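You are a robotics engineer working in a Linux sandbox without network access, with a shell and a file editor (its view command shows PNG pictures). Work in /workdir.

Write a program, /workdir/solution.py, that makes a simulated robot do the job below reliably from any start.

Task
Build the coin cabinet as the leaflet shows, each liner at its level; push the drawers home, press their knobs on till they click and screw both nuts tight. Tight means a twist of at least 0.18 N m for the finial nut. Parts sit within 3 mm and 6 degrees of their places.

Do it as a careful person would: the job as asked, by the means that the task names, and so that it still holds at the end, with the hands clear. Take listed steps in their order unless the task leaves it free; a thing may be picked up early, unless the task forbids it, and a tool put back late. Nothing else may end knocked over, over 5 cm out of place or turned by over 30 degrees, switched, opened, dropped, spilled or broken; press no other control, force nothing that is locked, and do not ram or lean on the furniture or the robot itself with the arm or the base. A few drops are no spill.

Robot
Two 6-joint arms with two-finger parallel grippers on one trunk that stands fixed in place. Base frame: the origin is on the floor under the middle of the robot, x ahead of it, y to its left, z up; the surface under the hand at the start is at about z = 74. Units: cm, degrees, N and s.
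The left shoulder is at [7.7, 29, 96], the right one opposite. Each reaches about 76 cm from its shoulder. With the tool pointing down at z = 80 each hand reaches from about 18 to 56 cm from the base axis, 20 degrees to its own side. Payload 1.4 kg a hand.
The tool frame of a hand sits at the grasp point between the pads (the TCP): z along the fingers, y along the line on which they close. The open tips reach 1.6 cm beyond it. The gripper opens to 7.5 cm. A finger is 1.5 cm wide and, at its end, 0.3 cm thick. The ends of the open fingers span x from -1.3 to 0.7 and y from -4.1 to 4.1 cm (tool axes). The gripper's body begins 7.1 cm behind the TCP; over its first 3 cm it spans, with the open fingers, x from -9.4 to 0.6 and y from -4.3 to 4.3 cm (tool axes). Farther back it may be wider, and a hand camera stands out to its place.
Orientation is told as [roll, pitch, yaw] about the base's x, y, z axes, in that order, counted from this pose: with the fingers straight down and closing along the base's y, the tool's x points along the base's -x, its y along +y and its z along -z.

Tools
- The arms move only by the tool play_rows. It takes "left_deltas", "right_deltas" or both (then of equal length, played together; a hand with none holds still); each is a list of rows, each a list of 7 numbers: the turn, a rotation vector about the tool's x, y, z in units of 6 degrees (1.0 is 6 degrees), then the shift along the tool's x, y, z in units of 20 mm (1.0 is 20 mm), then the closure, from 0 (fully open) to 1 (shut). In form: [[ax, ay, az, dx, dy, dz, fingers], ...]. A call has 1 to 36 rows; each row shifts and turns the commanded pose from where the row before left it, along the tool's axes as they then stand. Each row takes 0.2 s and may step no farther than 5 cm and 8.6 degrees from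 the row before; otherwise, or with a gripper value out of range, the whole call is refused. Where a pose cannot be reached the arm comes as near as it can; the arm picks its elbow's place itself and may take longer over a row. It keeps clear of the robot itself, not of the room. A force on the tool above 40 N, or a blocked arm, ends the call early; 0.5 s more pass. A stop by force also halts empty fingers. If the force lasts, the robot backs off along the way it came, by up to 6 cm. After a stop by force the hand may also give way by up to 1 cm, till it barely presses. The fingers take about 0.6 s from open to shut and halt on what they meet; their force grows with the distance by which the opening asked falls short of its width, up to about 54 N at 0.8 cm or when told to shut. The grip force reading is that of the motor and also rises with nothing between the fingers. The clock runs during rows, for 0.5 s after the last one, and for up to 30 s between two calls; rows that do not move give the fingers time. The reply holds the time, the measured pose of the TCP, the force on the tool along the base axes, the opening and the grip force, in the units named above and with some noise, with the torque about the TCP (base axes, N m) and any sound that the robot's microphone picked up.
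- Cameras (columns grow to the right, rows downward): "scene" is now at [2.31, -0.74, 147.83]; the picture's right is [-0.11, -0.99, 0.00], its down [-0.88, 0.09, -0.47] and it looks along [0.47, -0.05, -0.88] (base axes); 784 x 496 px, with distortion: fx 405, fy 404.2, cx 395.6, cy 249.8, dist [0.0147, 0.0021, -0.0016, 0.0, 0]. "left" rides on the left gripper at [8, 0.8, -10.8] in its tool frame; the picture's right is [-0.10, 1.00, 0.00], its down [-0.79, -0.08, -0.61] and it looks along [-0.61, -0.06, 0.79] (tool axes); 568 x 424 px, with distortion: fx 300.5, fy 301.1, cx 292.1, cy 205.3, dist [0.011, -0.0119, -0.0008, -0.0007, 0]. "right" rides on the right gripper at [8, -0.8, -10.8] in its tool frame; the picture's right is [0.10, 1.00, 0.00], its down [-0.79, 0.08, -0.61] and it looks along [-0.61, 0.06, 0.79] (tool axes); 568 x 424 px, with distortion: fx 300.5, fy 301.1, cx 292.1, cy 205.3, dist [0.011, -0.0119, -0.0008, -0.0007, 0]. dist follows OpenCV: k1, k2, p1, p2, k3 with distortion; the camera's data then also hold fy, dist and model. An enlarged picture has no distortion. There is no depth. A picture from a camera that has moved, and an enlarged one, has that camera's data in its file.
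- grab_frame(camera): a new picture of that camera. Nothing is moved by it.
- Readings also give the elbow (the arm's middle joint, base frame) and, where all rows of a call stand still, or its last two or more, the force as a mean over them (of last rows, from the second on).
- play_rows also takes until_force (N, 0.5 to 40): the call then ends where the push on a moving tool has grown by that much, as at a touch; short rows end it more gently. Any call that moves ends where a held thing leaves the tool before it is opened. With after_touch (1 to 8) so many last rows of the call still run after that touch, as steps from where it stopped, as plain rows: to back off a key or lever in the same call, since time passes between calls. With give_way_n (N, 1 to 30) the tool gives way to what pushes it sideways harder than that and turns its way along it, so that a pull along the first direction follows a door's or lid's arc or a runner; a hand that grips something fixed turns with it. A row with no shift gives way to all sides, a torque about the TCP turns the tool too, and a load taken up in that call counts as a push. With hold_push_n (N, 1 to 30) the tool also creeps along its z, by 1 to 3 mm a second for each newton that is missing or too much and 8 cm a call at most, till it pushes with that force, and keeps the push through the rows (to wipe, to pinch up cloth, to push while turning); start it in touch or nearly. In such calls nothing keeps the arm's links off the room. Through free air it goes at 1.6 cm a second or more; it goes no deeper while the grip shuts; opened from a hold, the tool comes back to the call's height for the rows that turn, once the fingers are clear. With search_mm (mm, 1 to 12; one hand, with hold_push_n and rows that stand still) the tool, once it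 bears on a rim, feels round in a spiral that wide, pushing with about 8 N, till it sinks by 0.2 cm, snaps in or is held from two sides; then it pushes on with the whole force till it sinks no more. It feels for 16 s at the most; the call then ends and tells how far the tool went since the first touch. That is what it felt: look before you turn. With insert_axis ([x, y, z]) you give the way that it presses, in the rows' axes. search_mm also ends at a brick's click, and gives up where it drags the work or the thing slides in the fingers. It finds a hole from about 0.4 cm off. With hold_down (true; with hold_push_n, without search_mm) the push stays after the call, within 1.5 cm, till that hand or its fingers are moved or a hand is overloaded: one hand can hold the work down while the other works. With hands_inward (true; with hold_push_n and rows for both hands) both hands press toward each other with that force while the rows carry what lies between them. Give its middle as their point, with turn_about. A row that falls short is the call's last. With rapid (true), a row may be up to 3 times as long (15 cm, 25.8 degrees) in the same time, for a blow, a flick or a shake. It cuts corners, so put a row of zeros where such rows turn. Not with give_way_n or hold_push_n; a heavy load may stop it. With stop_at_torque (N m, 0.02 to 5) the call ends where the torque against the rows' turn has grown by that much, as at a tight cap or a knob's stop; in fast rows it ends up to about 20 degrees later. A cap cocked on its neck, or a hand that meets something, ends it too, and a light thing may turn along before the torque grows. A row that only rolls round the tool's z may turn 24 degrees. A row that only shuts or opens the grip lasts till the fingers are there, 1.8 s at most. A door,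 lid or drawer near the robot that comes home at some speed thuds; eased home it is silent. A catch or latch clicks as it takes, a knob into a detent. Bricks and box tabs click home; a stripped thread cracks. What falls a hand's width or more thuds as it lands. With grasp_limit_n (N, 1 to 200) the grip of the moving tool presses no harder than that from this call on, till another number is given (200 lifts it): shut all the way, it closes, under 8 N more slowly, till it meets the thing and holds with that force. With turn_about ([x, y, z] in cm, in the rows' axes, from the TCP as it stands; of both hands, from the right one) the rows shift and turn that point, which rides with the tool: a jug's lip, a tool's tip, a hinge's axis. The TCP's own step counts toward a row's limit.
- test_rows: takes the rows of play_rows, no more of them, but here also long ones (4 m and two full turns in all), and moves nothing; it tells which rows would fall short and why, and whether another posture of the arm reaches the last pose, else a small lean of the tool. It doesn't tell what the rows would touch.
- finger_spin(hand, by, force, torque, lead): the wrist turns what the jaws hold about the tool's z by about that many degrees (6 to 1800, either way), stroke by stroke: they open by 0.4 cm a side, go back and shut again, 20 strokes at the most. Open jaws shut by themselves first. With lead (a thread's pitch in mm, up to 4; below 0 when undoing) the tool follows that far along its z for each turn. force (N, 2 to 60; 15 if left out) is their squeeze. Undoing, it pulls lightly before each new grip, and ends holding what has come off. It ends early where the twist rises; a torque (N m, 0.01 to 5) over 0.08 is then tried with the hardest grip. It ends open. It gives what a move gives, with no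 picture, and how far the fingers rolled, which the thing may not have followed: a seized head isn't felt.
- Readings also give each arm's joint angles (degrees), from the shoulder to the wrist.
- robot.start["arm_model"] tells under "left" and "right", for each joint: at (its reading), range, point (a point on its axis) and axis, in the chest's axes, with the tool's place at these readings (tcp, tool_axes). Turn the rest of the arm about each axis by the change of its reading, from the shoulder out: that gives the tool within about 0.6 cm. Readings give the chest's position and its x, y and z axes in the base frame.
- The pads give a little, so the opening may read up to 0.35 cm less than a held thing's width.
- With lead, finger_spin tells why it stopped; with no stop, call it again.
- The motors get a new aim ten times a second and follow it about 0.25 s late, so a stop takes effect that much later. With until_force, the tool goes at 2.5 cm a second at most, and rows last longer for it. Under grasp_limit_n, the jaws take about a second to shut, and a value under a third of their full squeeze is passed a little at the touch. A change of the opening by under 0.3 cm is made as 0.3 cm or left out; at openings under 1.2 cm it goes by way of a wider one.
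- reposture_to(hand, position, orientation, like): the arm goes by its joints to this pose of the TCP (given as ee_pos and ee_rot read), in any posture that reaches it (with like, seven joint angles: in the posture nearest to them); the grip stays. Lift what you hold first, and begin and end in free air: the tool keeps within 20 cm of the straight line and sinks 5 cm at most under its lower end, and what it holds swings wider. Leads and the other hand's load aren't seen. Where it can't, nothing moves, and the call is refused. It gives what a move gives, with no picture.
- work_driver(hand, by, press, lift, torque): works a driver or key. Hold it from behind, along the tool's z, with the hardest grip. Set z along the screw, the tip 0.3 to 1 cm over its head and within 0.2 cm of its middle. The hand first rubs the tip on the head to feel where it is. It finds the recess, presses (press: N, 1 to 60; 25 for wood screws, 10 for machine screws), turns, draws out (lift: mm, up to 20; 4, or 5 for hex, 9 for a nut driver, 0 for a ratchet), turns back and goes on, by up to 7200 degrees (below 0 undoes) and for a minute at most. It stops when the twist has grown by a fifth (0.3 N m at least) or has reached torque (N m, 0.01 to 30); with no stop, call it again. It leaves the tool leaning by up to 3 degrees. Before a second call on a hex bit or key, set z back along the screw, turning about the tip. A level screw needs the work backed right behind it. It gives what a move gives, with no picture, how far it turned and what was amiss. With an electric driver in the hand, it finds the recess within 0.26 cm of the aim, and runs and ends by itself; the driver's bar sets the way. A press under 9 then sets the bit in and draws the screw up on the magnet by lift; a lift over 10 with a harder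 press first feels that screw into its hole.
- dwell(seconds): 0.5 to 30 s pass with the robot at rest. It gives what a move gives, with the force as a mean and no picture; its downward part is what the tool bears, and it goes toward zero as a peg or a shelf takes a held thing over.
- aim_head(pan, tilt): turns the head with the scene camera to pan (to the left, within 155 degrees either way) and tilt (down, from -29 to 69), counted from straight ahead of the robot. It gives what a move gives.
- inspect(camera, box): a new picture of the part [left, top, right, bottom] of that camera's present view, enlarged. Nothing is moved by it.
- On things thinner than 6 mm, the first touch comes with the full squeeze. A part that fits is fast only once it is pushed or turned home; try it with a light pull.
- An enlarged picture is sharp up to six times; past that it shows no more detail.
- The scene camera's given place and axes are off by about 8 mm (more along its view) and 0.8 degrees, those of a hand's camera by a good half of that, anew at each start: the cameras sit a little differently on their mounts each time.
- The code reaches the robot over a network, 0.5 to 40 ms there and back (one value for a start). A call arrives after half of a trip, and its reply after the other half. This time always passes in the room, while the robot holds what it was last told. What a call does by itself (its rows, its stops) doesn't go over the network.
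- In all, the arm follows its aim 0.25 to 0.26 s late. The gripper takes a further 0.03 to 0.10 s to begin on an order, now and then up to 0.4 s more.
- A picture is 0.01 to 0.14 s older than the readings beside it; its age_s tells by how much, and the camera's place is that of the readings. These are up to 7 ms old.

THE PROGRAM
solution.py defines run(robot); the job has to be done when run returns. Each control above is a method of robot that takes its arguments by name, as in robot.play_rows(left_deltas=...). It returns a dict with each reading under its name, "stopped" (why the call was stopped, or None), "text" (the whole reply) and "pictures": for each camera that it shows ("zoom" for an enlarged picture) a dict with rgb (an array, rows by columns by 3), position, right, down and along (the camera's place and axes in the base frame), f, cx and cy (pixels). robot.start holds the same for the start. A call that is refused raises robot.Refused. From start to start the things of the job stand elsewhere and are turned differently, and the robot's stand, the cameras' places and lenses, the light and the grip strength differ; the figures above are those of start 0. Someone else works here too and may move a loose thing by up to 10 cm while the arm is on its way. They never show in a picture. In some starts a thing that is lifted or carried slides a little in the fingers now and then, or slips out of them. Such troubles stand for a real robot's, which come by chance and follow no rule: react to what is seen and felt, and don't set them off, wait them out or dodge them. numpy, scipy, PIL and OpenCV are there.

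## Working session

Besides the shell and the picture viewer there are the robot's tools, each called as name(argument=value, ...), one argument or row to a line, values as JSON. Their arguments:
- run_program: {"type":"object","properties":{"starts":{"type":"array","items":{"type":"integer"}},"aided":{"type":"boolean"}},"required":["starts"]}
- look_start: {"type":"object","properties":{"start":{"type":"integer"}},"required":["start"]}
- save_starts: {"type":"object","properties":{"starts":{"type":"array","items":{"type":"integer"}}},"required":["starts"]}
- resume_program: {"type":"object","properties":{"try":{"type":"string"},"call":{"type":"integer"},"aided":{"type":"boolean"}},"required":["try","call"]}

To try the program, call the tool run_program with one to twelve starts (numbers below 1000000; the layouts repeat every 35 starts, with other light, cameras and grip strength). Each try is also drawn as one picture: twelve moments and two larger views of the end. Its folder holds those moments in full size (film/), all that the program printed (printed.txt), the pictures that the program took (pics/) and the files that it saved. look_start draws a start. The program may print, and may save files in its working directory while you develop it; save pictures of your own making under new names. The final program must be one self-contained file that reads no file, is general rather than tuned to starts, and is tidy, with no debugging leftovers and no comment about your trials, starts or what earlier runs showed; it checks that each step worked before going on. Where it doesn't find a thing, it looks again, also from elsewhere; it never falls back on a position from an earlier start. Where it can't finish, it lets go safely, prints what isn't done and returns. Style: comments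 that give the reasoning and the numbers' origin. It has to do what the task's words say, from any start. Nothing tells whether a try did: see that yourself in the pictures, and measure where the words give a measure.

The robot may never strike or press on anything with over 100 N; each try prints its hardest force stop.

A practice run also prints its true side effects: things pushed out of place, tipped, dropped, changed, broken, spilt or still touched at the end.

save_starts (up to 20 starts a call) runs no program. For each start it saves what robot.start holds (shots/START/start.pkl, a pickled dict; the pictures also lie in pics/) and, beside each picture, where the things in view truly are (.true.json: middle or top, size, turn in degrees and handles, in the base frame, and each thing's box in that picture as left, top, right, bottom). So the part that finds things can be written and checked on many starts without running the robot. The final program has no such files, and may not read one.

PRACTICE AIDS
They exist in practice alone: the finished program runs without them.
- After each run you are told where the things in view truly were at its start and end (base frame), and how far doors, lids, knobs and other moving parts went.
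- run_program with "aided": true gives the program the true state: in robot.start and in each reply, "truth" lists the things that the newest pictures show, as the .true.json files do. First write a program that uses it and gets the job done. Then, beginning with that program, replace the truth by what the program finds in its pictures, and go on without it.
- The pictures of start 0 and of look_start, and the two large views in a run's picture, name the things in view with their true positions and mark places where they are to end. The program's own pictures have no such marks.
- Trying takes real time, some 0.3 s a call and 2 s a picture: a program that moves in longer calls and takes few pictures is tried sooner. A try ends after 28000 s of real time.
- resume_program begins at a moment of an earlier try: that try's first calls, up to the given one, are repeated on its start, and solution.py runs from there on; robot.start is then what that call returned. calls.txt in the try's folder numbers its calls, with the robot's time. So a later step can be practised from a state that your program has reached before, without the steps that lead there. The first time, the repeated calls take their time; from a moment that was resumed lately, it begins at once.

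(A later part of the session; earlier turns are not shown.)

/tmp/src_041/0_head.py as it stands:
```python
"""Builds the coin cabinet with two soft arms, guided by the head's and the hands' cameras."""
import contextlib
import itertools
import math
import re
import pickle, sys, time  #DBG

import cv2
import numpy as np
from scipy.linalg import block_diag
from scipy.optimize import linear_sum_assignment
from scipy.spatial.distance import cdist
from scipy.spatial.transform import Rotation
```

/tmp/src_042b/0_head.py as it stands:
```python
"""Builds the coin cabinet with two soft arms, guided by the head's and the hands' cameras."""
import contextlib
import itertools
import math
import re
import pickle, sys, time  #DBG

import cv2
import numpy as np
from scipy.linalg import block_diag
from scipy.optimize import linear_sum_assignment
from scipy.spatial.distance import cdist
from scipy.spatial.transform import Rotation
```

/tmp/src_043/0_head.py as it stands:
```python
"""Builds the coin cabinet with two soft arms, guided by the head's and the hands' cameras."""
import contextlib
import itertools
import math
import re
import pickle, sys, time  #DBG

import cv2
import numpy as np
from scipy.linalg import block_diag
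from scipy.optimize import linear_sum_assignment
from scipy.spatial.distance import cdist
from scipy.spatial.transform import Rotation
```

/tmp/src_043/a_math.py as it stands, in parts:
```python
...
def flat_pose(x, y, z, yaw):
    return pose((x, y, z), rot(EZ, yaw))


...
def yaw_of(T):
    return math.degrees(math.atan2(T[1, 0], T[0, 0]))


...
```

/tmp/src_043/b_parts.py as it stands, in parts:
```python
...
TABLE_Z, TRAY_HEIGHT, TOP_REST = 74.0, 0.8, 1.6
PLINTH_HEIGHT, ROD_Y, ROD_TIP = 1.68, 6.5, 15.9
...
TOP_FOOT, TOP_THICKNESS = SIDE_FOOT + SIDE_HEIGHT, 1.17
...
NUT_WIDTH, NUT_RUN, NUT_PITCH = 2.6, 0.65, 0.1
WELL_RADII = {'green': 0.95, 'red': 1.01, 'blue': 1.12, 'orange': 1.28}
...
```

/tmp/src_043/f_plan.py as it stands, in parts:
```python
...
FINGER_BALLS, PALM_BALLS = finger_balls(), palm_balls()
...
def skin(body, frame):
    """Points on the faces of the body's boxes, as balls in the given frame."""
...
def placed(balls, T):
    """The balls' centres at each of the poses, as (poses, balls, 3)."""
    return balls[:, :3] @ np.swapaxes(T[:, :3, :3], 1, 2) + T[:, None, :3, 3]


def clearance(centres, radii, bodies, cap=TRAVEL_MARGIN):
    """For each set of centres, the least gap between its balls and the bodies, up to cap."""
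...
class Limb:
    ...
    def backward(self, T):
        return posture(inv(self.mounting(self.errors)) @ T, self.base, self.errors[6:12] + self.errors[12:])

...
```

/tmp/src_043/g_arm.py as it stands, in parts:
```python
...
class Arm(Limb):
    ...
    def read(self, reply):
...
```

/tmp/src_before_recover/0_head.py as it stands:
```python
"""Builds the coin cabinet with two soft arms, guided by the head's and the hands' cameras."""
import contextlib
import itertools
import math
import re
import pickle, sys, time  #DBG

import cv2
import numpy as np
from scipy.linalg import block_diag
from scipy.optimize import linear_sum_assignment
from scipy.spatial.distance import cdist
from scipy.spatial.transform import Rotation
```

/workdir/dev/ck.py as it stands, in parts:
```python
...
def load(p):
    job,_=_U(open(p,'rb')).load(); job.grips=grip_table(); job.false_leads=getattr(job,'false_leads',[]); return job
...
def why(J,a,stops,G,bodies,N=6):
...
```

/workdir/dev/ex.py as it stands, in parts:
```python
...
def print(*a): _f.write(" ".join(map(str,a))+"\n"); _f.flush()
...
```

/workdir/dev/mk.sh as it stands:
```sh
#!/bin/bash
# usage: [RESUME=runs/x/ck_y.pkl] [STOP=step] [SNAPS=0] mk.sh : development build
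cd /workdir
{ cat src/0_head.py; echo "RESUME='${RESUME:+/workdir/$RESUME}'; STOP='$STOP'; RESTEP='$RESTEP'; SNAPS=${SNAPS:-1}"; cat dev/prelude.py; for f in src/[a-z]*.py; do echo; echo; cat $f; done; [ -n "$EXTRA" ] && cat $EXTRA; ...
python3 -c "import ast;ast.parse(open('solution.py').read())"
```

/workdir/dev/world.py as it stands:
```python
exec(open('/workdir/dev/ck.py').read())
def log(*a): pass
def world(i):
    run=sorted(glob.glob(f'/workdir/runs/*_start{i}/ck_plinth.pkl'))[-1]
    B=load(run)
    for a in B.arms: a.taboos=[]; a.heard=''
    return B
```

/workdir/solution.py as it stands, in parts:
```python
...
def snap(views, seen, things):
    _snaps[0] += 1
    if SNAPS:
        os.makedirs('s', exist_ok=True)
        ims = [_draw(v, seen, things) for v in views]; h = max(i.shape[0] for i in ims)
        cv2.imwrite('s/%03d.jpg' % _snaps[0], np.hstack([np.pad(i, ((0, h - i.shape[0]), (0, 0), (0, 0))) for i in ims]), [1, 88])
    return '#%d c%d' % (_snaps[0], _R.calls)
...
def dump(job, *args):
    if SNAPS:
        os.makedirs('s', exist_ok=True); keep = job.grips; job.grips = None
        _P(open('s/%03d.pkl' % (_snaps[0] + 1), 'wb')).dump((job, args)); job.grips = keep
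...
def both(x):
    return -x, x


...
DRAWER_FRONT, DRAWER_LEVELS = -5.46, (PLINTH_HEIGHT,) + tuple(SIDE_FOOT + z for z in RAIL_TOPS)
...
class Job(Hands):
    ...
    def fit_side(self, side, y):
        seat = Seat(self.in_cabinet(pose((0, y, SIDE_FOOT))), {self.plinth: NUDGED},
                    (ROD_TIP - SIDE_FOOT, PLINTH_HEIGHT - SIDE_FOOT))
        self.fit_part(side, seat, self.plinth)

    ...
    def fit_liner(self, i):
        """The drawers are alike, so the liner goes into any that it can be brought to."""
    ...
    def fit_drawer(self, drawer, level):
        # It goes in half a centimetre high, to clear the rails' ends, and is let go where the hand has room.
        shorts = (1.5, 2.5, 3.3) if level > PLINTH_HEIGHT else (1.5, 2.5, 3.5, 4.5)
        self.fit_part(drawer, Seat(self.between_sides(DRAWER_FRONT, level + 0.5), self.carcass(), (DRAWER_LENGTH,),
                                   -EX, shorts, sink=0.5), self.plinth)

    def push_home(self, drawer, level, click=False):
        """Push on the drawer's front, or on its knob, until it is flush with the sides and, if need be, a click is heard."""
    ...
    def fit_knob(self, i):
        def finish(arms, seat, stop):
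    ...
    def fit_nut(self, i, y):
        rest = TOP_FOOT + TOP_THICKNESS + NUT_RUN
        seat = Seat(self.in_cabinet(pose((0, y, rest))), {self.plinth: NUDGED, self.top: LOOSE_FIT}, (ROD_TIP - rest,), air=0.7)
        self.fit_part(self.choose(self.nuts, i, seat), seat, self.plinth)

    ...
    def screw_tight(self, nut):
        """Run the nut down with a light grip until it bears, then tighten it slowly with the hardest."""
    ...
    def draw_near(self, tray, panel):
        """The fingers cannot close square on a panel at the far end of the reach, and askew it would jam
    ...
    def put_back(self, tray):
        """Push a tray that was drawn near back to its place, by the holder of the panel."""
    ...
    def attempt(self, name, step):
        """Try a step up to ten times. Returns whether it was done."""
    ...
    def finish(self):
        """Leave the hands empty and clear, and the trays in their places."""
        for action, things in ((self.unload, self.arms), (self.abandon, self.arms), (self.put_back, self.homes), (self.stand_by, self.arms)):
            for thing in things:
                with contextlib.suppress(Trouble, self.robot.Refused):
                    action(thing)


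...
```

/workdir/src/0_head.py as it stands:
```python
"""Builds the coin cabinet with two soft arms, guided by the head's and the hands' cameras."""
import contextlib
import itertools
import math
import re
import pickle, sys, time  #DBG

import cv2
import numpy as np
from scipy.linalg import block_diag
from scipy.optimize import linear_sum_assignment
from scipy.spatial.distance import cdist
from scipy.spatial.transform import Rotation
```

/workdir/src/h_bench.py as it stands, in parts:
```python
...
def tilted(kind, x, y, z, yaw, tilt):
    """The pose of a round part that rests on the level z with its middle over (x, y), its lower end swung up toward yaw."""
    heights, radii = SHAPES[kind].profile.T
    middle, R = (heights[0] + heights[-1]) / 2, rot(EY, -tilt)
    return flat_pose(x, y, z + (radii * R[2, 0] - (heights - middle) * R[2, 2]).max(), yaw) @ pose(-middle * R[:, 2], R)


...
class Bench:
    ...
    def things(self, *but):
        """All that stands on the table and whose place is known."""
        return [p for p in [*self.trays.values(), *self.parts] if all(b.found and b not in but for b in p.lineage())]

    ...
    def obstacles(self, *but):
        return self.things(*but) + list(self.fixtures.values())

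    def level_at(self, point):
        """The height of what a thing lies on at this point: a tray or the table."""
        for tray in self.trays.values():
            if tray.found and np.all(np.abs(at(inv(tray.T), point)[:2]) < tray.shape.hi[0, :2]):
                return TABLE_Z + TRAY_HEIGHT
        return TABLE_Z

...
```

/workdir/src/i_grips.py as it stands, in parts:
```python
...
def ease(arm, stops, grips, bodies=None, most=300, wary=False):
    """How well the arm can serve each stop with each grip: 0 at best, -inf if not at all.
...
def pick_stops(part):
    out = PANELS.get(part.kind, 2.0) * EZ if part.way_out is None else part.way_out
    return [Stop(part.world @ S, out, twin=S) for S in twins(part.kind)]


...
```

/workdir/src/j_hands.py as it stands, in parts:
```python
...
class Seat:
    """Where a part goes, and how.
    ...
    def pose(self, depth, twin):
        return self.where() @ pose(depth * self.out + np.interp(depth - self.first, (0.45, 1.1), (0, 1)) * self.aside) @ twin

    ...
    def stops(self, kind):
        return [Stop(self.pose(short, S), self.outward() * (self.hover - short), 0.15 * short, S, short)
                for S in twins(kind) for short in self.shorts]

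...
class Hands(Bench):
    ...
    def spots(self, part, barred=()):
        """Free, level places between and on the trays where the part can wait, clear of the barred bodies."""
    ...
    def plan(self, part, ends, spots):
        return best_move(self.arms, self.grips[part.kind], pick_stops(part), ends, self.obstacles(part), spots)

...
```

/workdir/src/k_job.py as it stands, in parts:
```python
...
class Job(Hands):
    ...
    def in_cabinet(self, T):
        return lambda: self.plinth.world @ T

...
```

```bash
cd /workdir; cat > dev/t11.py <<'E'
# tumbled nuts at the real seat
exec(open('/workdir/dev/ck.py').read())
def log(*a): pass
rng=np.random.default_rng(int(sys.argv[2]) if len(sys.argv)>2 else 0)
J=load(f'runs/{sys.argv[1]}/ck_nut_1.pkl')
for a in J.arms: a.taboos=[]
nut=J.nuts[0]; T0=nut.T.copy(); print('home',T0[:3,3],'cab',J.plinth.T[:3,3])
rest = TOP_FOOT + TOP_THICKNESS + NUT_RUN
seat = Seat(J.in_cabinet(pose((0, -ROD_Y, rest))), {}, (ROD_TIP - rest,), air=0.7)
for tilt in (0,90,122,146,164):
  for k in range(6):
    while True:
        p=T0[:2,3]+rng.random()*(J.plinth.T[:2,3]-T0[:2,3])+rng.normal(size=2)*6
        nut.T=tilted('nut',*p,J.level_at((*p,0)),rng.uniform(0,360),tilt); b=skin(nut,np.eye(4))
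        if clearance(b[None,:,:3],b[:,3],[x for x in J.things(nut) if x not in J.trays.values()]+J.holders)[0]>0: break
    t=time.time(); m=J.plan(nut,seat.stops('nut'),lambda:J.spots(nut)); 
    s=None if m else J.plan(nut,J.spots(nut),list)
    print(tilt,p,round(yaw_of(nut.T)),m and (m.arm.name,round(m.score,1),round(float(m.end.T[2,2]),1)),'aside',s and round(s.score,1),'%.0fs'%(time.time()-t))
E
(python3 dev/t11.py 043_start11 > /tmp/o1 & python3 dev/t11.py 043_start14 1 > /tmp/o2; wait); paste /tmp/o1 /tmp/o2 | sed 's/np.float64//g' | cut -c1-170
```

```text
home [ 46.63 -32.65  74.82] cab [44.32  8.1  74.07]	home [ 58.54 -36.19  73.98] cab [44.28  2.46 74.08]
0 [44.36 -2.85] 6 ('right', (-5.8), 1.0) aside None 3s	0 [ 56.17 -14.42] -18 ('right', (-0.5), 1.0) aside None 0s
0 [ 37.78 -14.24] 1 ('left', (-0.5), 1.0) aside None 0s	0 [ 56.77 -27.36] 147 ('right', (-0.5), 1.0) aside None 0s
0 [43.33 -5.19] 63 ('right', (-5.8), 1.0) aside None 3s	0 [ 54.88 -35.7 ] 94 ('right', (-0.6), 1.0) aside None 0s
0 [ 54.77 -35.49] -127 ('right', (-0.5), 1.0) aside None 0s	0 [33.5  -0.07] 100 ('left', (-0.8), 1.0) aside None 0s
0 [ 45.77 -12.04] -7 ('left', (-6.4), 1.0) aside None 3s	0 [ 57.56 -17.27] -136 ('right', (-0.5), 1.0) aside None 0s
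0 [ 46.37 -10.78] 140 ('left', (-6.4), 1.0) aside None 3s	0 [59.72 -2.29] 14 None aside None 4s
90 [54.39 -1.29] 122 None aside None 5s	90 [52.2  -2.58] 69 None aside None 6s
90 [ 54.33 -27.08] 86 None aside None 6s	90 [ 60.08 -41.81] -59 ('right', (-6.2), 0.0) aside None 3s
90 [38.68 -5.73] -151 ('left', (-6.3), 0.0) aside None 3s	90 [ 57.03 -18.33] -118 ('right', (-6.1), 0.0) aside None 3s
90 [ 32.57 -17.46] -26 ('right', (-6.5), 0.0) aside None 4s	90 [ 56.2  -36.48] -61 ('right', (-6.1), 0.0) aside None 3s
90 [54.62  3.41] -49 None aside None 7s	90 [ 61.73 -37.61] 135 ('right', (-6.2), 0.0) aside None 3s
90 [ 37.92 -18.89] -96 ('left', (-0.7), 1.0) aside None 0s	90 [ 56.84 -18.69] 143 ('right', (-6.1), 0.0) aside None 3s
122 [39.96 -5.  ] 31 ('right', (-7.9), 0.0) aside None 3s	122 [ 56.91 -29.63] -142 ('right', (-5.8), 0.0) aside None 3s
122 [ 39.17 -16.33] -76 ('right', (-6.3), 0.0) aside None 3s	122 [ 57.57 -20.27] 112 ('right', (-6.4), 0.0) aside None 4s
122 [ 45.86 -37.34] -4 ('right', (-6.2), 0.0) aside None 2s	122 [ 55.97 -28.23] 179 ('right', (-5.8), 0.0) aside None 3s
122 [38.82 -1.67] -38 ('right', (-8.1), 0.0) aside None 4s	122 [ 54.41 -30.92] -87 ('right', (-9.8), 0.0) aside None 3s
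122 [ 42.5  -34.33] 166 ('right', (-5.9), 0.0) aside None 3s	122 [52.77 -6.49] -45 None aside None 7s
122 [ 43.61 -28.73] -157 ('right', (-6.0), 0.0) aside None 3s	122 [ 55.36 -26.12] 31 ('right', (-6.4), 0.0) aside None 3s
146 [53.22 -2.26] 134 None aside None 5s	146 [ 37.42 -18.53] -19 ('right', (-6.0), 0.0) aside None 4s
146 [ 42.97 -32.67] 133 ('right', (-6.1), 0.0) aside None 3s	146 [ 60.32 -17.63] 2 None aside None 5s
146 [ 33.06 -10.71] 63 ('right', (-6.3), 0.0) aside None 3s	146 [ 60.09 -32.89] 110 ('right', (-6.2), 0.0) aside None 4s
146 [38.78 -4.68] -109 ('right', (-6.2), 0.0) aside None 2s	146 [ 40.23 -10.81] -170 ('left', (-6.0), 0.0) aside None 3s
146 [ 38.62 -12.05] 113 ('right', (-6.0), 0.0) aside None 3s	146 [ 57.94 -35.19] -134 ('right', (-6.1), 0.0) aside None 2s
146 [ 46.87 -24.5 ] -50 ('right', (-6.5), 0.0) aside None 4s	146 [ 62.03 -26.58] 105 None aside None 5s
164 [ 37.63 -21.22] 1 ('right', (-6.5), 0.0) aside None 4s	164 [60.88 -0.68] 37 None aside None 6s
164 [ 47.11 -35.25] -9 None aside None 8s	164 [ 68.02 -36.03] 38 None aside None 8s
164 [ 50.03 -22.21] -136 ('right', (-7.3), 0.0) aside None 4s	164 [ 55.93 -32.92] -124 ('right', (-8.4), 0.0) aside None 3s
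164 [ 44.32 -31.27] 104 ('right', (-6.0), 0.0) aside None 3s	164 [ 54.52 -25.76] -102 None aside None 6s
164 [36.28 -6.1 ] -176 ('left', (-6.4), 0.0) aside None 3s	164 [ 58.42 -26.73] -150 ('right', (-6.3), 0.0) aside None 3s
164 [ 36.24 -35.88] -38 ('right', (-8.8), 0.0) aside None 3s	164 [30.58 18.23] -139 ('left', (-6.3), 0.0) aside None 3s
```

```bash
cd /workdir; cat > dev/t12.py <<'E'
# why tumbled nuts fail
exec(open('/workdir/dev/ck.py').read())
def log(*a): pass
J=load(f'runs/{sys.argv[1]}/ck_nut_1.pkl')
for a in J.arms: a.taboos=[]
nut=J.nuts[0]; G=J.grips['nut']
for spec in sys.argv[2:]:
    tilt,x,y,yaw=map(float,spec.split(','))
    nut.T=tilted('nut',x,y,J.level_at((x,y,0)),yaw,tilt); print('==',spec,nut.T[:3,2])
    for a in J.arms: why(J,a,pick_stops(nut),G,J.obstacles(nut),2)
E
python3 dev/t12.py 043_start11 90,54.33,-27.08,86 164,47.11,-35.25,-9 90,54.39,-1.29,122 | cut -c1-170;  python3 dev/t12.py 043_start14 0,59.72,-2.29,14 146,60.32,-17.63,2 146,62.03,-26.58,105 164,54.52,-25.76,-102 164,68.02,-36.03,38 | cut -c1-170
```

```text
== 90,54.33,-27.08,86 [-0.07 -1.    0.  ]
left joints ok 12 -0.6 room ok 0 -inf
   -1.0 g25 z [ 0.56 -0.75 -0.35] x [ 0.66  0.66 -0.35] trunk 1.30 [-52.  90.  38. -14.  -3.  66.] {'right tray': -1.62, 'board': -0.67, 'nut 2': -0.91, 'table': -0.81}
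   -1.1 g22 z [ 0.71 -0.55 -0.43] x [-0.49 -0.83  0.25] trunk 1.30 [ -48.   89.   42.  -11.    8. -113.] {'right tray': -1.72, 'top': 0.1, 'board': -0.74, 'table': -1.83}
right joints ok 122 -0.0 room ok 0 -inf
   -0.1 g18 z [-0.  0. -1.] x [-0.07 -1.    0.  ] trunk 1.30 [ 10.  62.  59.  60.  -2. -78.] {'right tray': -0.16, 'board': -0.29}
   -0.4 g23 z [-0.03 -0.5  -0.87] x [ 0.06  0.86 -0.5 ] trunk 1.30 [ 11.  66.  52.  72. -30. 105.] {'right tray': -0.21, 'board': -0.31}
== 164,47.11,-35.25,-9 [-0.27  0.04 -0.96]
left joints ok 0 -inf room ok 0 -inf
right joints ok 107 -0.0 room ok 32 -0.3
   -0.0 g28 z [-0.03  0.14 -0.99] x [-0.94 -0.34 -0.02] trunk 1.30 [ -6.  55.  74.  56.   6. -29.] {}
   -0.0 g26 z [ 0.21  0.22 -0.95] x [-0.92 -0.29 -0.27] trunk 1.30 [ -9.  43.  96.  33.  13. -29.] {}
== 90,54.39,-1.29,122 [ 0.53 -0.85  0.  ]
left joints ok 66 -0.0 room ok 0 -inf
   -0.0 g23 z [ 0.78 -0.1  -0.61] x [-0.16  0.92 -0.35] trunk 1.30 [-42.  58.  88. -10.  25.  38.] {'green liner': 0.17, 'red liner': -2.24, 'blue liner': -2.2, 'orange l
   -0.0 g23 z [ 0.97  0.02 -0.22] x [-0.05  0.99 -0.13] trunk 1.30 [-48.  73.  89. -49.  46.  65.] {'right tray': -1.67, 'green liner': -2.24, 'red liner': -2.16, 'blue l
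right joints ok 108 -0.0 room ok 0 -inf
   -0.7 g12 z [-0.14  0.62 -0.77] x [ 0.56 -0.59 -0.58] trunk 1.30 [  24.   73.   42.   58.   37. -103.] {'table': -0.22}
   -1.4 g10 z [-0.18  0.66 -0.73] x [ 0.54 -0.55 -0.63] trunk 1.30 [  22.   77.   36.   63.   41. -105.] {'right tray': 0.12, 'table': -0.29}
== 0,59.72,-2.29,14 [0. 0. 1.]
left joints ok 57 -0.0 room ok 0 -inf
   -0.3 g9 z [ 0.69  0.17 -0.71] x [-0.69 -0.17 -0.71] trunk 1.30 [-37.  72.  47.  27.  32. -46.] {'top': -1.68, 'plinth': -0.75, 'right side': -2.17, 'back': -0.99, 'dra
   -0.3 g0 z [ 0.69  0.17 -0.71] x [-0.69 -0.17 -0.71] trunk 1.30 [-37.  72.  47.  27.  32. -46.] {'top': -1.68, 'plinth': -0.75, 'right side': -2.17, 'back': -0.99, 'dra
right joints ok 65 -0.0 room ok 0 -inf
   -0.0 g9 z [ 0.69  0.17 -0.71] x [-0.69 -0.17 -0.71] trunk 1.30 [ 31.  60.  74.   1. -12.  10.] {'top': -1.68, 'plinth': -0.75, 'right side': -2.17, 'back': -0.99, 'dra
   -0.0 g0 z [ 0.69  0.17 -0.71] x [-0.69 -0.17 -0.71] trunk 1.30 [ 31.  60.  74.   1. -12.  10.] {'top': -1.68, 'plinth': -0.75, 'right side': -2.17, 'back': -0.99, 'dra
== 146,60.32,-17.63,2 [-0.56 -0.02 -0.83]
left joints ok 23 -0.0 room ok 0 -inf
   -0.3 g18 z [ 0.73 -0.47 -0.48] x [-0.56 -0.02 -0.83] trunk 1.30 [-41.  79.  47.  -9.   6. -27.] {'right tray': -2.47, 'top': -2.75, 'plinth': -2.68, 'right side': -1.4
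   -0.2 g18 z [ 0.61 -0.69 -0.4 ] x [-0.56 -0.02 -0.83] trunk 1.30 [-37.  79.  52. -20. -11. -25.] {'right tray': -2.06, 'orange liner': -1.11, 'top': -4.64, 'plinth': -2
right joints ok 30 -0.0 room ok 0 -inf
   -0.0 g20 z [ 0.66  0.02 -0.75] x [-0.75 -0.03 -0.66] trunk 1.30 [16. 52. 88. -1. -9.  8.] {'leaflet': -1.06}
   -0.1 g22 z [ 0.44  0.02 -0.9 ] x [-0.9  -0.03 -0.44] trunk 1.30 [15. 62. 61. 31. -6.  9.] {'leaflet': -1.18}
== 146,62.03,-26.58,105 [ 0.14 -0.54 -0.83]
left joints ok 0 -inf room ok 0 -inf
right joints ok 63 -0.0 room ok 0 -inf
   -0.0 g22 z [ 0.83  0.13 -0.54] x [-0.31 -0.7  -0.65] trunk 1.30 [  8.  51. 108. -37.   1. -43.] {'right tray': -0.54, 'board': 0.04, 'table': -0.2, 'leaflet': -1.22}
   -0.0 g24 z [ 0.72 -0.06 -0.69] x [-0.52 -0.71 -0.48] trunk 1.30 [ 11.  52.  96. -14. -12. -40.] {'table': -0.19, 'leaflet': -1.39}
== 164,54.52,-25.76,-102 [ 0.06  0.27 -0.96]
left joints ok 9 -0.1 room ok 0 -inf
   -0.9 g20 z [ 0.55 -0.71 -0.44] x [-0.09  0.47 -0.88] trunk 1.30 [-49.  84.  38.  -9.  -4.  10.] {'right tray': -2.47, 'top': -0.65, 'table': -2.88}
   -1.0 g20 z [ 0.74 -0.56 -0.38] x [-0.14  0.43 -0.89] trunk 1.30 [-53.  86.  37. -12.  13.   4.] {'right tray': -2.4, 'table': -3.77}
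right joints ok 118 -0.0 room ok 14 -0.5
   -0.5 g30 z [ 0.06  0.27 -0.96] x [-1.   -0.04 -0.07] trunk 1.30 [ 1. 69. 46. 60. 15. -5.] {}
   -0.5 g31 z [ 0.06  0.27 -0.96] x [-1.   -0.04 -0.07] trunk 1.30 [ 1. 69. 46. 60. 15. -5.] {}
== 164,68.02,-36.03,38 [-0.22 -0.17 -0.96]
left joints ok 0 -inf room ok 0 -inf
right joints ok 28 -0.0 room ok 3 -0.7
   -0.7 g22 z [ 0.55  0.43 -0.72] x [-0.57 -0.44 -0.69] trunk 1.30 [-11.  74.  42.  30.  31. -42.] {}
   -0.0 g22 z [ 0.66  0.23 -0.71] x [-0.63 -0.33 -0.7 ] trunk 1.30 [ -8.  65.  63.  10.  18. -29.] {}
```

```bash
cd /workdir; cat > dev/t13.py <<'E'
exec(open('/workdir/dev/ck.py').read())
def log(*a): pass
J=load(f'runs/{sys.argv[1]}/ck_nut_1.pkl')
for a in J.arms: a.taboos=[]
nut=J.nuts[0]; G=J.grips['nut']; a=J.right
for spec in sys.argv[2:]:
    tilt,x,y,yaw=map(float,spec.split(','))
    nut.T=tilted('nut',x,y,J.level_at((x,y,0)),yaw,tilt); print('==',spec,nut.T[:3,2])
    B=J.obstacles(nut); S=J.spots(nut)
    t=ease(a,pick_stops(nut),G,B).max(0); t2=ease(a,pick_stops(nut),G,B,5000).max(0); l=ease(a,S,G,B).max(0); l2=ease(a,S,G,B,6000).max(0)
    for j,g in enumerate(G): print(j,g.T[:3,2],g.T[:3,0],'%.1f %.1f | %.1f %.1f'%(t[j],t2[j],l[j],l2[j]))
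E
python3 dev/t13.py 043_start11 164,47.11,-35.25,-9
```

```text
== 164,47.11,-35.25,-9 [-0.27  0.04 -0.96]
0 [ 0.71  0.   -0.71] [-0.71  0.   -0.71] -inf -inf | -0.3 -0.3
1 [ 0.71  0.   -0.71] [ 0.71 -0.    0.71] -inf -inf | -inf -inf
2 [ 0.5   0.   -0.87] [-0.87  0.   -0.5 ] -inf -inf | -0.4 -0.4
3 [ 0.5   0.   -0.87] [ 0.87 -0.    0.5 ] -inf -inf | -1.2 -0.7
4 [ 0.  0. -1.] [-1.  0.  0.] -inf -inf | -0.5 -0.5
5 [ 0.  0. -1.] [ 1. -0.  0.] -inf -inf | -0.5 -0.5
6 [-0.5   0.   -0.87] [-0.87  0.    0.5 ] -inf -inf | -1.2 -0.7
7 [-0.5   0.   -0.87] [ 0.87  0.   -0.5 ] -inf -inf | -0.4 -0.4
8 [-0.71  0.   -0.71] [-0.71  0.    0.71] -inf -inf | -inf -0.9
9 [-0.71  0.   -0.71] [ 0.71  0.   -0.71] -inf -inf | -0.3 -0.3
10 [-0.75  0.   -0.66] [-0.66  0.    0.75] -inf -inf | -inf -1.5
11 [-0.75  0.   -0.66] [ 0.66  0.   -0.75] -inf -inf | -0.3 -0.1
12 [-0.8  0.  -0.6] [-0.6  0.   0.8] -inf -inf | -inf -1.2
13 [-0.8  0.  -0.6] [ 0.6  0.  -0.8] -inf -inf | -inf -0.3
14 [-0.87  0.   -0.5 ] [-0.5   0.    0.87] -inf -inf | -inf -0.7
15 [-0.87  0.   -0.5 ] [ 0.5   0.   -0.87] -inf -inf | -inf -inf
16 [-0.97  0.   -0.26] [-0.26  0.    0.97] -inf -inf | -inf -0.7
17 [-0.97  0.   -0.26] [ 0.26  0.   -0.97] -inf -inf | -inf -0.7
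18 [-1.  0. -0.] [-0.  0.  1.] -inf -inf | -1.6 -0.6
19 [-1.  0. -0.] [ 0.  0. -1.] -inf -inf | -inf -0.6
20 [-0.97  0.    0.26] [ 0.26 -0.    0.97] -inf -inf | -0.7 -0.7
21 [-0.97  0.    0.26] [-0.26  0.   -0.97] -inf -inf | -0.6 -0.6
22 [-0.87  0.    0.5 ] [ 0.5  -0.    0.87] -0.4 -0.4 | -inf -1.0
23 [-0.87  0.    0.5 ] [-0.5   0.   -0.87] -inf -inf | -0.7 -0.7
24 [-0.71  0.    0.71] [ 0.71 -0.    0.71] -0.4 -0.4 | -inf -inf
25 [-0.71  0.    0.71] [-0.71  0.   -0.71] -inf -inf | -0.8 -0.8
26 [-0.5   0.    0.87] [ 0.87 -0.    0.5 ] -0.4 -0.4 | -inf -inf
27 [-0.5   0.    0.87] [-0.87  0.   -0.5 ] -inf -inf | -inf -inf
28 [-0.26  0.    0.97] [ 0.97 -0.    0.26] -0.3 -0.3 | -inf -inf
29 [-0.26  0.    0.97] [-0.97  0.   -0.26] -2.7 -2.7 | -inf -inf
30 [-0.  0.  1.] [ 1. -0.  0.] -3.4 -3.4 | -inf -inf
31 [-0.  0.  1.] [-1.  0. -0.] -3.4 -3.4 | -inf -inf
```

```bash
cd /workdir; dev/pa <<'E'
@@ i_
<<<<
    score[np.outer([s.short is not None for s in stops], [not g.firm for g in grips])] = -np.inf
====
    score[np.outer([s.short is not None for s in stops], [not g.firm for g in grips])] = -np.inf
    # Poses that put the hand's heel or its camera into the table need no closer check.
    score[(T[..., 2, :3] @ PALM_BALLS[:, :3].T + T[..., 2, 3:] - PALM_BALLS[:, 3]).min(-1) < TABLE_Z - 0.2] = -np.inf
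>>>>
@@ j_
<<<<
                move = self.plan(part, ends, lambda: self.spots(part))
                if move is None:
====
                move = self.plan(part, ends, lambda: self.spots(part))
                if move is None and isinstance(part.shape, Turned):
                    # One that has tumbled may need a third carry to get the right way up.
                    move = self.plan(part, self.spots(part), list)
                if move is None:
>>>>
@@ h_
<<<<
            if part.kind in ('left side', 'right side', 'board'):
                starts += [T @ flat_pose(0, 0, 0, 180) for T in starts]
====
            if part.kind in ('left side', 'right side', 'board'):
                starts += [T @ flat_pose(0, 0, 0, 180) for T in starts]
            if part.kind in WELL_RADII and not heights[0]:
                # A single view hardly tells the height, but a liner cannot lie inside another thing.
                balls = skin(part, part.world)
                starts = [T for T in starts if clearance(placed(balls, T[None]), balls[:, 3], [self.top] * self.top.found)[0] > -0.3]
>>>>
E
cat >> dev/t11.py <<'E'
E
(python3 dev/t11.py 043_start11 > /tmp/o1 & python3 dev/t11.py 043_start14 1 > /tmp/o2; wait); paste /tmp/o1 /tmp/o2 | sed 's/np.float64//g' | grep "None aside" | cut -c1-170
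```

```text
0 [ 46.37 -10.78] 140 ('left', (-6.4), 1.0) aside None 4s	0 [59.72 -2.29] 14 None aside None 5s
90 [54.39 -1.29] 122 None aside None 6s	90 [52.2  -2.58] 69 None aside None 6s
90 [ 54.33 -27.08] 86 None aside None 4s	90 [ 60.08 -41.81] -59 ('right', (-6.2), 0.0) aside None 3s
90 [54.62  3.41] -49 None aside None 6s	90 [ 61.73 -37.61] 135 ('right', (-6.2), 0.0) aside None 2s
122 [ 42.5  -34.33] 166 ('right', (-5.8), 0.0) aside None 3s	122 [52.77 -6.49] -45 None aside None 8s
146 [53.22 -2.26] 134 None aside None 4s	146 [ 37.42 -18.53] -19 ('right', (-6.0), 0.0) aside None 4s
146 [ 42.97 -32.67] 133 ('right', (-6.1), 0.0) aside None 2s	146 [ 60.32 -17.63] 2 None aside None 6s
146 [ 46.87 -24.5 ] -50 ('right', (-6.5), 0.0) aside None 2s	146 [ 62.03 -26.58] 105 None aside None 6s
164 [ 37.63 -21.22] 1 ('right', (-6.5), 0.0) aside None 2s	164 [60.88 -0.68] 37 None aside None 5s
164 [ 47.11 -35.25] -9 None aside None 4s	164 [ 68.02 -36.03] 38 None aside None 5s
164 [ 44.32 -31.27] 104 ('right', (-6.0), 0.0) aside None 2s	164 [ 54.52 -25.76] -102 None aside None 4s
```

```bash
cd /workdir; cat > dev/t13.py <<'E'
exec(open('/workdir/dev/ck.py').read())
def log(*a): pass
J=load(f'runs/{sys.argv[1]}/ck_nut_1.pkl')
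for a in J.arms: a.taboos=[]
nut=J.nuts[0]; G=J.grips['nut']; a=J.right
for spec in sys.argv[2:]:
    tilt,x,y,yaw=map(float,spec.split(','))
    nut.T=tilted('nut',x,y,J.level_at((x,y,0)),yaw,tilt); print('==',spec,nut.T[:3,2])
    B=J.obstacles(nut); S=J.spots(nut)
    s0=ease(a,S,[G[22]])[:,0]; s1=ease(a,S,[G[22]],B,5000)[:,0]
    print(len(S),np.isfinite(s0).sum(),np.isfinite(s1).sum())
    for i in np.argsort(-s1)[:5]: print(S[i].T[:3,3],S[i].T[:3,2],s0[i],s1[i])
    why(J,a,S,[G[22]],B,3); why(J,a,S,[G[24]],B,3)
E
python3 dev/t13.py 043_start11 164,47.11,-35.25,-9 | cut -c1-200
```

```text
== 164,47.11,-35.25,-9 [-0.27  0.04 -0.96]
2993 524 246
[27.88  3.34 75.3 ] [-0.5   0.87  0.  ] -0.5786022782161906 -1.0366327372548345
[ 43.35 -28.79  76.1 ] [0. 1. 0.] -0.8111623702912811 -1.1591781399454304
[ 39.35 -28.8   76.1 ] [0. 1. 0.] -0.8104618132696916 -1.1737706965339396
[ 43.36 -30.37  76.1 ] [-0. -1.  0.] -0.8523721151757772 -1.17726504059964
[ 47.35 -26.36  76.1 ] [-0. -1.  0.] -0.8348280490806846 -1.18530486936942
right joints ok 524 -0.5 room ok 170 -1.0
   -0.8 g0 z [ 0.    0.5  -0.87] x [0.   0.87 0.5 ] trunk 1.30 [-11.  35. 126.  28.  28.  75.] {}
   -0.8 g0 z [ 0.25 -0.43 -0.87] x [ 0.43 -0.75  0.5 ] trunk 1.30 [ 40.  33. 128.  26. -31. -82.] {}
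   -0.8 g0 z [ 0.    0.5  -0.87] x [0.   0.87 0.5 ] trunk 1.30 [-12.  30. 136.  23.  27.  73.] {}
right joints ok 419 -0.5 room ok 0 -inf
   -0.8 g0 z [ 0.    0.71 -0.71] x [0.   0.71 0.71] trunk 1.30 [-26.  44. 124.  38.  37.  52.] {'right tray': 0.04, 'table': -0.25, 'wall': -0.03}
   -0.8 g0 z [ 0.35 -0.61 -0.71] x [ 0.35 -0.61  0.71] trunk 1.30 [ 65.  62.  82.  68. -37. -48.] {'right tray': 0.04, 'table': -0.25}
   -0.8 g0 z [ 0.    0.71 -0.71] x [0.   0.71 0.71] trunk 1.30 [-23.  47. 115.  42.  39.  56.] {'right tray': 0.03, 'table': -0.25}
```

```bash
cd /workdir; dev/pa <<'E'
@@ j_
<<<<
        room = clearance(placed(balls, np.array([s.T for s in stops])), balls[:, 3], others + self.holders + list(barred))
        return [s for s, r in zip(stops, room) if r > 1.0]
====
        centres = placed(balls, np.array([s.T for s in stops]))
        room = clearance(centres, balls[:, 3], others + self.holders + list(barred))
        # Open places are tried first, since the hand needs far more room than the part.
        for stop, space in zip(stops, clearance(centres.mean(1, keepdims=True), np.zeros(1), others, 12.0)):
            stop.cost += 0.05 * (12 - space)
        return [s for s, r in zip(stops, room) if r > 1.0]
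>>>>
E
(python3 dev/t11.py 043_start11 > /tmp/o1 & python3 dev/t11.py 043_start14 1 > /tmp/o2; wait); cat /tmp/o1 /tmp/o2 | sed 's/np.float64//g' | grep "None aside" | cut -c1-170; cat dev/dry.sh
```

```text
90 [54.39 -1.29] 122 None aside None 4s
90 [ 54.33 -27.08] 86 None aside None 4s
90 [54.62  3.41] -49 None aside None 4s
146 [53.22 -2.26] 134 None aside None 4s
164 [ 47.11 -35.25] -9 None aside None 5s
0 [59.72 -2.29] 14 None aside None 4s
90 [52.2  -2.58] 69 None aside None 4s
122 [52.77 -6.49] -45 None aside None 4s
146 [ 60.32 -17.63] 2 None aside None 4s
146 [ 62.03 -26.58] 105 None aside None 5s
164 [60.88 -0.68] 37 None aside None 5s
164 [ 68.02 -36.03] 38 None aside None 5s
164 [ 54.52 -25.76] -102 None aside None 4s
#!/bin/bash
cd /workdir; a=(); b=(); for i in "$@"; do if ((i%2)); then a+=($i); else b+=($i); fi; done
export OMP_NUM_THREADS=1 OPENBLAS_NUM_THREADS=1
python3 dev/b1.py ${a[@]} > v/o1.txt 2>&1 & python3 dev/b1.py ${b[@]} > v/o2.txt 2>&1; wait; cat v/o1.txt v/o2.txt | sort -n | grep -v "^ " | tail -40
```

```bash
cd /workdir; cat >> dev/t13.py <<'E'
    for i in np.argsort(-s0)[:14]:
        T=S[i].T@G[22].T; q=a.backward(np.array([T]))[0]
        print(S[i].T[:3,3],S[i].T[:3,2],'%.2f %.2f'%(s0[i],s1[i]),{b.name:r for b in B if (r:=round(float(a.room(q,[b],3.4,wary=False).min()),2))<0.1})
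    l=ease(a,S,G,B).max(0); print(l)
E
python3 dev/t13.py 043_start11 164,47.11,-35.25,-9 | cut -c1-160 | tail -17
```

```text
   -0.9 g0 z [ 0.35 -0.61 -0.71] x [ 0.35 -0.61  0.71] trunk 1.30 [ 65.  62.  82.  68. -37. -48.] {'right tray': 0.04, 'table': -0.25}
   -1.0 g0 z [ 0.35 -0.61 -0.71] x [ 0.35 -0.61  0.71] trunk 1.30 [ 61.  64.  76.  68. -39. -53.] {'right tray': 0.12, 'table': -0.25}
[28.32  7.78 75.3 ] [-0.87  0.5   0.  ] -0.57 -inf {'green liner': -0.16, 'red liner': -0.5, 'blue liner': -0.15, 'orange liner': -1.61, 'top': -4.44, 'plinth':
[26.22  8.99 75.3 ] [ 0.87 -0.5   0.  ] -0.62 -inf {'left tray': -2.48, 'right tray': -2.48, 'green liner': -2.48, 'red liner': -2.48, 'blue liner': -2.48, 'ora
[28.33  3.78 75.3 ] [-0.87  0.5   0.  ] -0.62 -inf {'orange liner': -0.57, 'top': -4.13, 'plinth': -2.74, 'right side': -3.54, 'drawer 2': -0.23, 'drawer 4': -1
[ 31.92 -12.65  76.1 ] [-0.5   0.87  0.  ] -0.65 -1.28 {}
[ 35.92 -12.65  76.1 ] [-0.5   0.87  0.  ] -0.65 -1.25 {}
[ 30.71 -10.56  76.1 ] [ 0.5  -0.87  0.  ] -0.65 -1.32 {}
[ 34.71 -10.55  76.1 ] [ 0.5  -0.87  0.  ] -0.65 -1.29 {}
[27.91 -8.66 76.1 ] [-0.5   0.87  0.  ] -0.66 -1.40 {}
[26.7  -6.57 76.1 ] [ 0.5  -0.87  0.  ] -0.66 -inf {'left tray': -1.17, 'right tray': -1.17, 'green liner': -1.17, 'red liner': -1.17, 'blue liner': -1.17, 'ora
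[26.26 -7.01 76.1 ] [ 0.87 -0.5   0.  ] -0.66 -inf {'left tray': -3.28, 'right tray': -3.28, 'green liner': -3.28, 'red liner': -3.28, 'blue liner': -3.28, 'ora
[ 30.27 -11.    76.1 ] [ 0.87 -0.5   0.  ] -0.66 -inf {}
[28.35 -8.22 76.1 ] [-0.87  0.5   0.  ] -0.66 -1.43 {}
[28.35 -4.22 76.1 ] [-0.87  0.5   0.  ] -0.67 -1.47 {}
[26.23  4.99 75.3 ] [ 0.87 -0.5   0.  ] -0.67 -inf {'left tray': -2.48, 'right tray': -2.48, 'green liner': -2.48, 'red liner': -2.48, 'blue liner': -2.48, 'ora
[-0.43  -inf -0.46 -1.02 -0.63 -0.63 -1.02 -0.46  -inf -0.43  -inf -0.18 -1.36 -0.76 -0.82 -1.27 -0.75 -1.   -0.73 -0.71 -1.   -0.75 -1.25 -0.82  -inf -0.86  -i
```

```bash
cd /workdir; python3 dev/t12.py 043_start11 164,47.11,-35.25,171 | cut -c1-170; cat > dev/t13.py <<'E'
exec(open('/workdir/dev/ck.py').read())
def log(*a): pass
J=load(f'runs/{sys.argv[1]}/ck_nut_1.pkl')
for a in J.arms: a.taboos=[]
nut=J.nuts[0]; G=J.grips['nut']; a=J.right
for spec in sys.argv[2:]:
    tilt,x,y,yaw=map(float,spec.split(','))
    nut.T=tilted('nut',x,y,J.level_at((x,y,0)),yaw,tilt); print('==',spec,nut.T[:3,2])
    B=J.obstacles(nut)
    print(ease(a,pick_stops(nut),G,B).max(0)[20:]); print(ease(a,pick_stops(nut),G,B,5000).max(0)[20:])
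    why(J,a,pick_stops(nut),[G[22]],B,3)
E
python3 dev/t13.py 043_start11 164,47.11,-35.25,171 | cut -c1-170
```

```text
== 164,47.11,-35.25,171 [ 0.27 -0.04 -0.96]
left joints ok 0 -inf room ok 0 -inf
right joints ok 105 -0.0 room ok 40 -0.2
   -0.0 g29 z [ 0.07  0.12 -0.99] x [-0.79  0.61  0.02] trunk 1.30 [-12.  49.  85.  45.   6.  24.] {}
   -0.0 g30 z [ 0.27 -0.04 -0.96] x [-0.74  0.62 -0.24] trunk 1.30 [ -9.  38. 105.  23.  -2.  28.] {}
== 164,47.11,-35.25,171 [ 0.27 -0.04 -0.96]
[ -inf  -inf  -inf  -inf  -inf  -inf -0.56 -0.78 -0.49 -0.25 -0.36 -0.36]
[ -inf  -inf  -inf  -inf  -inf  -inf -0.56 -0.78 -0.49 -0.25 -0.36 -0.36]
right joints ok 0 -inf room ok 0 -inf
```

```bash
cd /workdir; dev/pa <<'E'
@@ j_
<<<<
{'knob': [90], 'nut': [0, 90]}
====
{'knob': [90], 'nut': [0, 90, 122]}
>>>>
<<<<
        """Get the part into a hand that can take it to the seat. Returns that arm and its stop there."""
        for _ in range(3):
====
        """Get the part into a hand that can take it to the seat. Returns that arm and its stop there."""
        for _ in range(4):
>>>>
<<<<
                    # One that has tumbled may need a third carry to get the right way up.
====
                    # One that has tumbled may need more carries to get the right way up.
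>>>>
E
(python3 dev/t11.py 043_start11 > /tmp/o1 & python3 dev/t11.py 043_start14 1 > /tmp/o2; wait); cat /tmp/o1 /tmp/o2 | sed 's/np.float64//g' | grep "None aside" | cut -c1-170
```

```text
90 [54.39 -1.29] 122 None aside None 8s
90 [ 54.33 -27.08] 86 None aside None 6s
90 [54.62  3.41] -49 None aside None 8s
146 [53.22 -2.26] 134 None aside -7.4 7s
164 [ 47.11 -35.25] -9 None aside -2.1 8s
0 [59.72 -2.29] 14 None aside None 8s
90 [52.2  -2.58] 69 None aside None 8s
122 [52.77 -6.49] -45 None aside None 8s
146 [ 60.32 -17.63] 2 None aside None 6s
146 [ 62.03 -26.58] 105 None aside None 8s
164 [60.88 -0.68] 37 None aside None 8s
164 [ 68.02 -36.03] 38 None aside -2.2 10s
164 [ 54.52 -25.76] -102 None aside -2.5 8s
```

```bash
cd /workdir; cat > dev/final_run.py <<'E'
def run(robot):
    job = Job(robot)
    steps = job.steps()
    for i, (name, step, needed) in enumerate(steps):
        if not job.attempt(name, step) and needed:
            print('Not done:', ', '.join(name for name, _, needed in steps[i:] if needed))
            break
    else:
        print('The cabinet is built.')
    job.finish()
E
cat > dev/final.sh <<'E'
#!/bin/bash
# the build without anything of the development
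cd /workdir
{ cat src/0_head.py; for f in src/[a-x]*.py dev/final_run.py; do echo; echo; cat $f; done; } | grep -v '#DBG' > solution.py
python3 -c "import ast;ast.parse(open('solution.py').read())"; grep -n "log(\|dump(\|snap(" solution.py | grep -v "np.log\|math.log"; python3 -m pyflakes solution.py 2>&1 | head; wc solution.py
E
chmod +x dev/final.sh
dev/pa <<'E'
@@ k_
<<<<
    def steps(self):
…
        return steps
====
    def steps(self):
        """The steps' names, what does each, and whether the job has to stop if it fails."""
        left, right = self.trays.values()
        steps = [('survey', self.prepare, True), ('plinth', self.set_plinth, True),
                 ('left tray near', lambda: self.draw_near(left, self.back), False),
                 ('left side', lambda: self.fit_side(self.sides[0], ROD_Y), True),
                 ('right side', lambda: self.fit_side(self.sides[1], -ROD_Y), True),
                 ('back', self.fit_back, True), ('left tray back', lambda: self.put_back(left), False),
                 ('turn cabinet', self.turn_cabinet, False)]
        for i, level in enumerate(DRAWER_LEVELS):
            steps += [(f'liner {i + 1}', lambda i=i: self.fit_liner(i), True),
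                      (f'drawer {i + 1}', lambda i=i, z=level: self.fit_drawer(self.drawers[i], z), True),
                      (f'push {i + 1}', lambda i=i, z=level: self.push_home(self.drawers[i], z), True)]
        steps += [(f'knob {i + 1}', lambda i=i: self.fit_knob(i), True) for i in range(4)]
        steps += [('top', self.fit_top, True), ('right tray near', lambda: self.draw_near(right, self.board), False)]
        for i, y in enumerate(both(ROD_Y)):
            steps += [(f'nut {i + 1}', lambda i=i, y=y: self.fit_nut(i, y), True),
                      (f'screw {i + 1}', lambda i=i: self.screw_tight(self.nuts[i]), True)]
        return steps + [('board', self.fit_board, True), ('right tray back', lambda: self.put_back(right), False),
                        ('check', self.check_drawers, True)]
>>>>
<<<<
            except (Trouble, self.robot.Refused, ValueError) as trouble:
====
            # A refused call, or a fit that breaks down on a poor picture, is met like any other trouble.
            except Exception as trouble:
>>>>
<<<<
                with contextlib.suppress(Trouble, self.robot.Refused):
                    action(thing)
====
                try:
                    action(thing)
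                except Exception as trouble:
                    print(f'tidying up: {trouble}')
>>>>
@@ y_
<<<<
    for name, step in job.steps():
====
    for name, step, needed in job.steps():
>>>>
<<<<
            if not job.attempt(name, step):
====
            if not job.attempt(name, step) and needed:
>>>>
E
dev/final.sh; grep -n "steps()" dev/*.py | head; dev/mk.sh
```

```text
713:# Colours as log(red / green), log(blue / green) and log(green), less those of the table top,
python3.13: No module named pyflakes
  2913  19425 152800 solution.py
dev/b1.py:58:    for n,s in B.steps()[2:]:
dev/b1.py:61:    if not any(n=='top' for n,s in B.steps()):
dev/final_run.py:3:    steps = job.steps()
```

```bash
cd /workdir; sed -i 's/for n,s in B.steps()\[2:\]/for n,s,_ in B.steps()[2:]/; s/for n,s in B.steps())/for n,s,_ in B.steps())/' dev/b1.py; sed -n 50,66p dev/b1.py | cut -c1-200; grep -c "def log" solution.py; df -h /workdir | tail -1; du -sh runs
```

```text
        for arm in B.arms:
            grips=[Grip(pose(R=rot(EZ,-arm.side*hd)@rot(EY,90+dip)),.5,0,3.3) for hd in range(10,81,10) for dip in (15,30,45)]
            try: best_grip([arm],[Stop(pose(at(T,(0,arm.side*ROD_Y,h))),3.5*EZ) for T in (B.plinth.T,goal)],grips,B.obstacles(B.plinth))
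            except Trouble: out.append('NO CARRY')
        B.plinth.T=goal
    B.carry_plinth=carry; B.park=lambda a:None
    B.screw_tight=lambda n: out.append('span%d'%B.longest_stroke(n)[0]); B.check_drawers=lambda:None
    B.clear(Body('site', slab(both(7.3), both(9.2), (0, 15)), B.site())); B.plinth.T=B.site()
    for n,s,_ in B.steps()[2:]:
        try: s()
        except Trouble as e: out.append('TROUBLE '+str(e))
    if not any(n=='top' for n,s,_ in B.steps()):
        go(B.top,Seat(B.in_cabinet(pose((0,0,TOP_FOOT))),{},(2.5,)),B.plinth)
        draw(B.trays['right tray'],B.board)
        for n,y in zip(B.nuts,both(ROD_Y)): go(n,Seat(B.in_cabinet(pose((0,y,TOP_FOOT+1.17))),{},(1.4,)),B.plinth)
        go(B.board,Seat(B.in_cabinet(pose((4.78,0,TOP_FOOT+0.3))),{},(0.9,)),B.plinth); back(B.trays['right tray'])
    return ' '.join(out)
2
/dev/vda        252G   11G   71G  14% /
9.0G	runs
```

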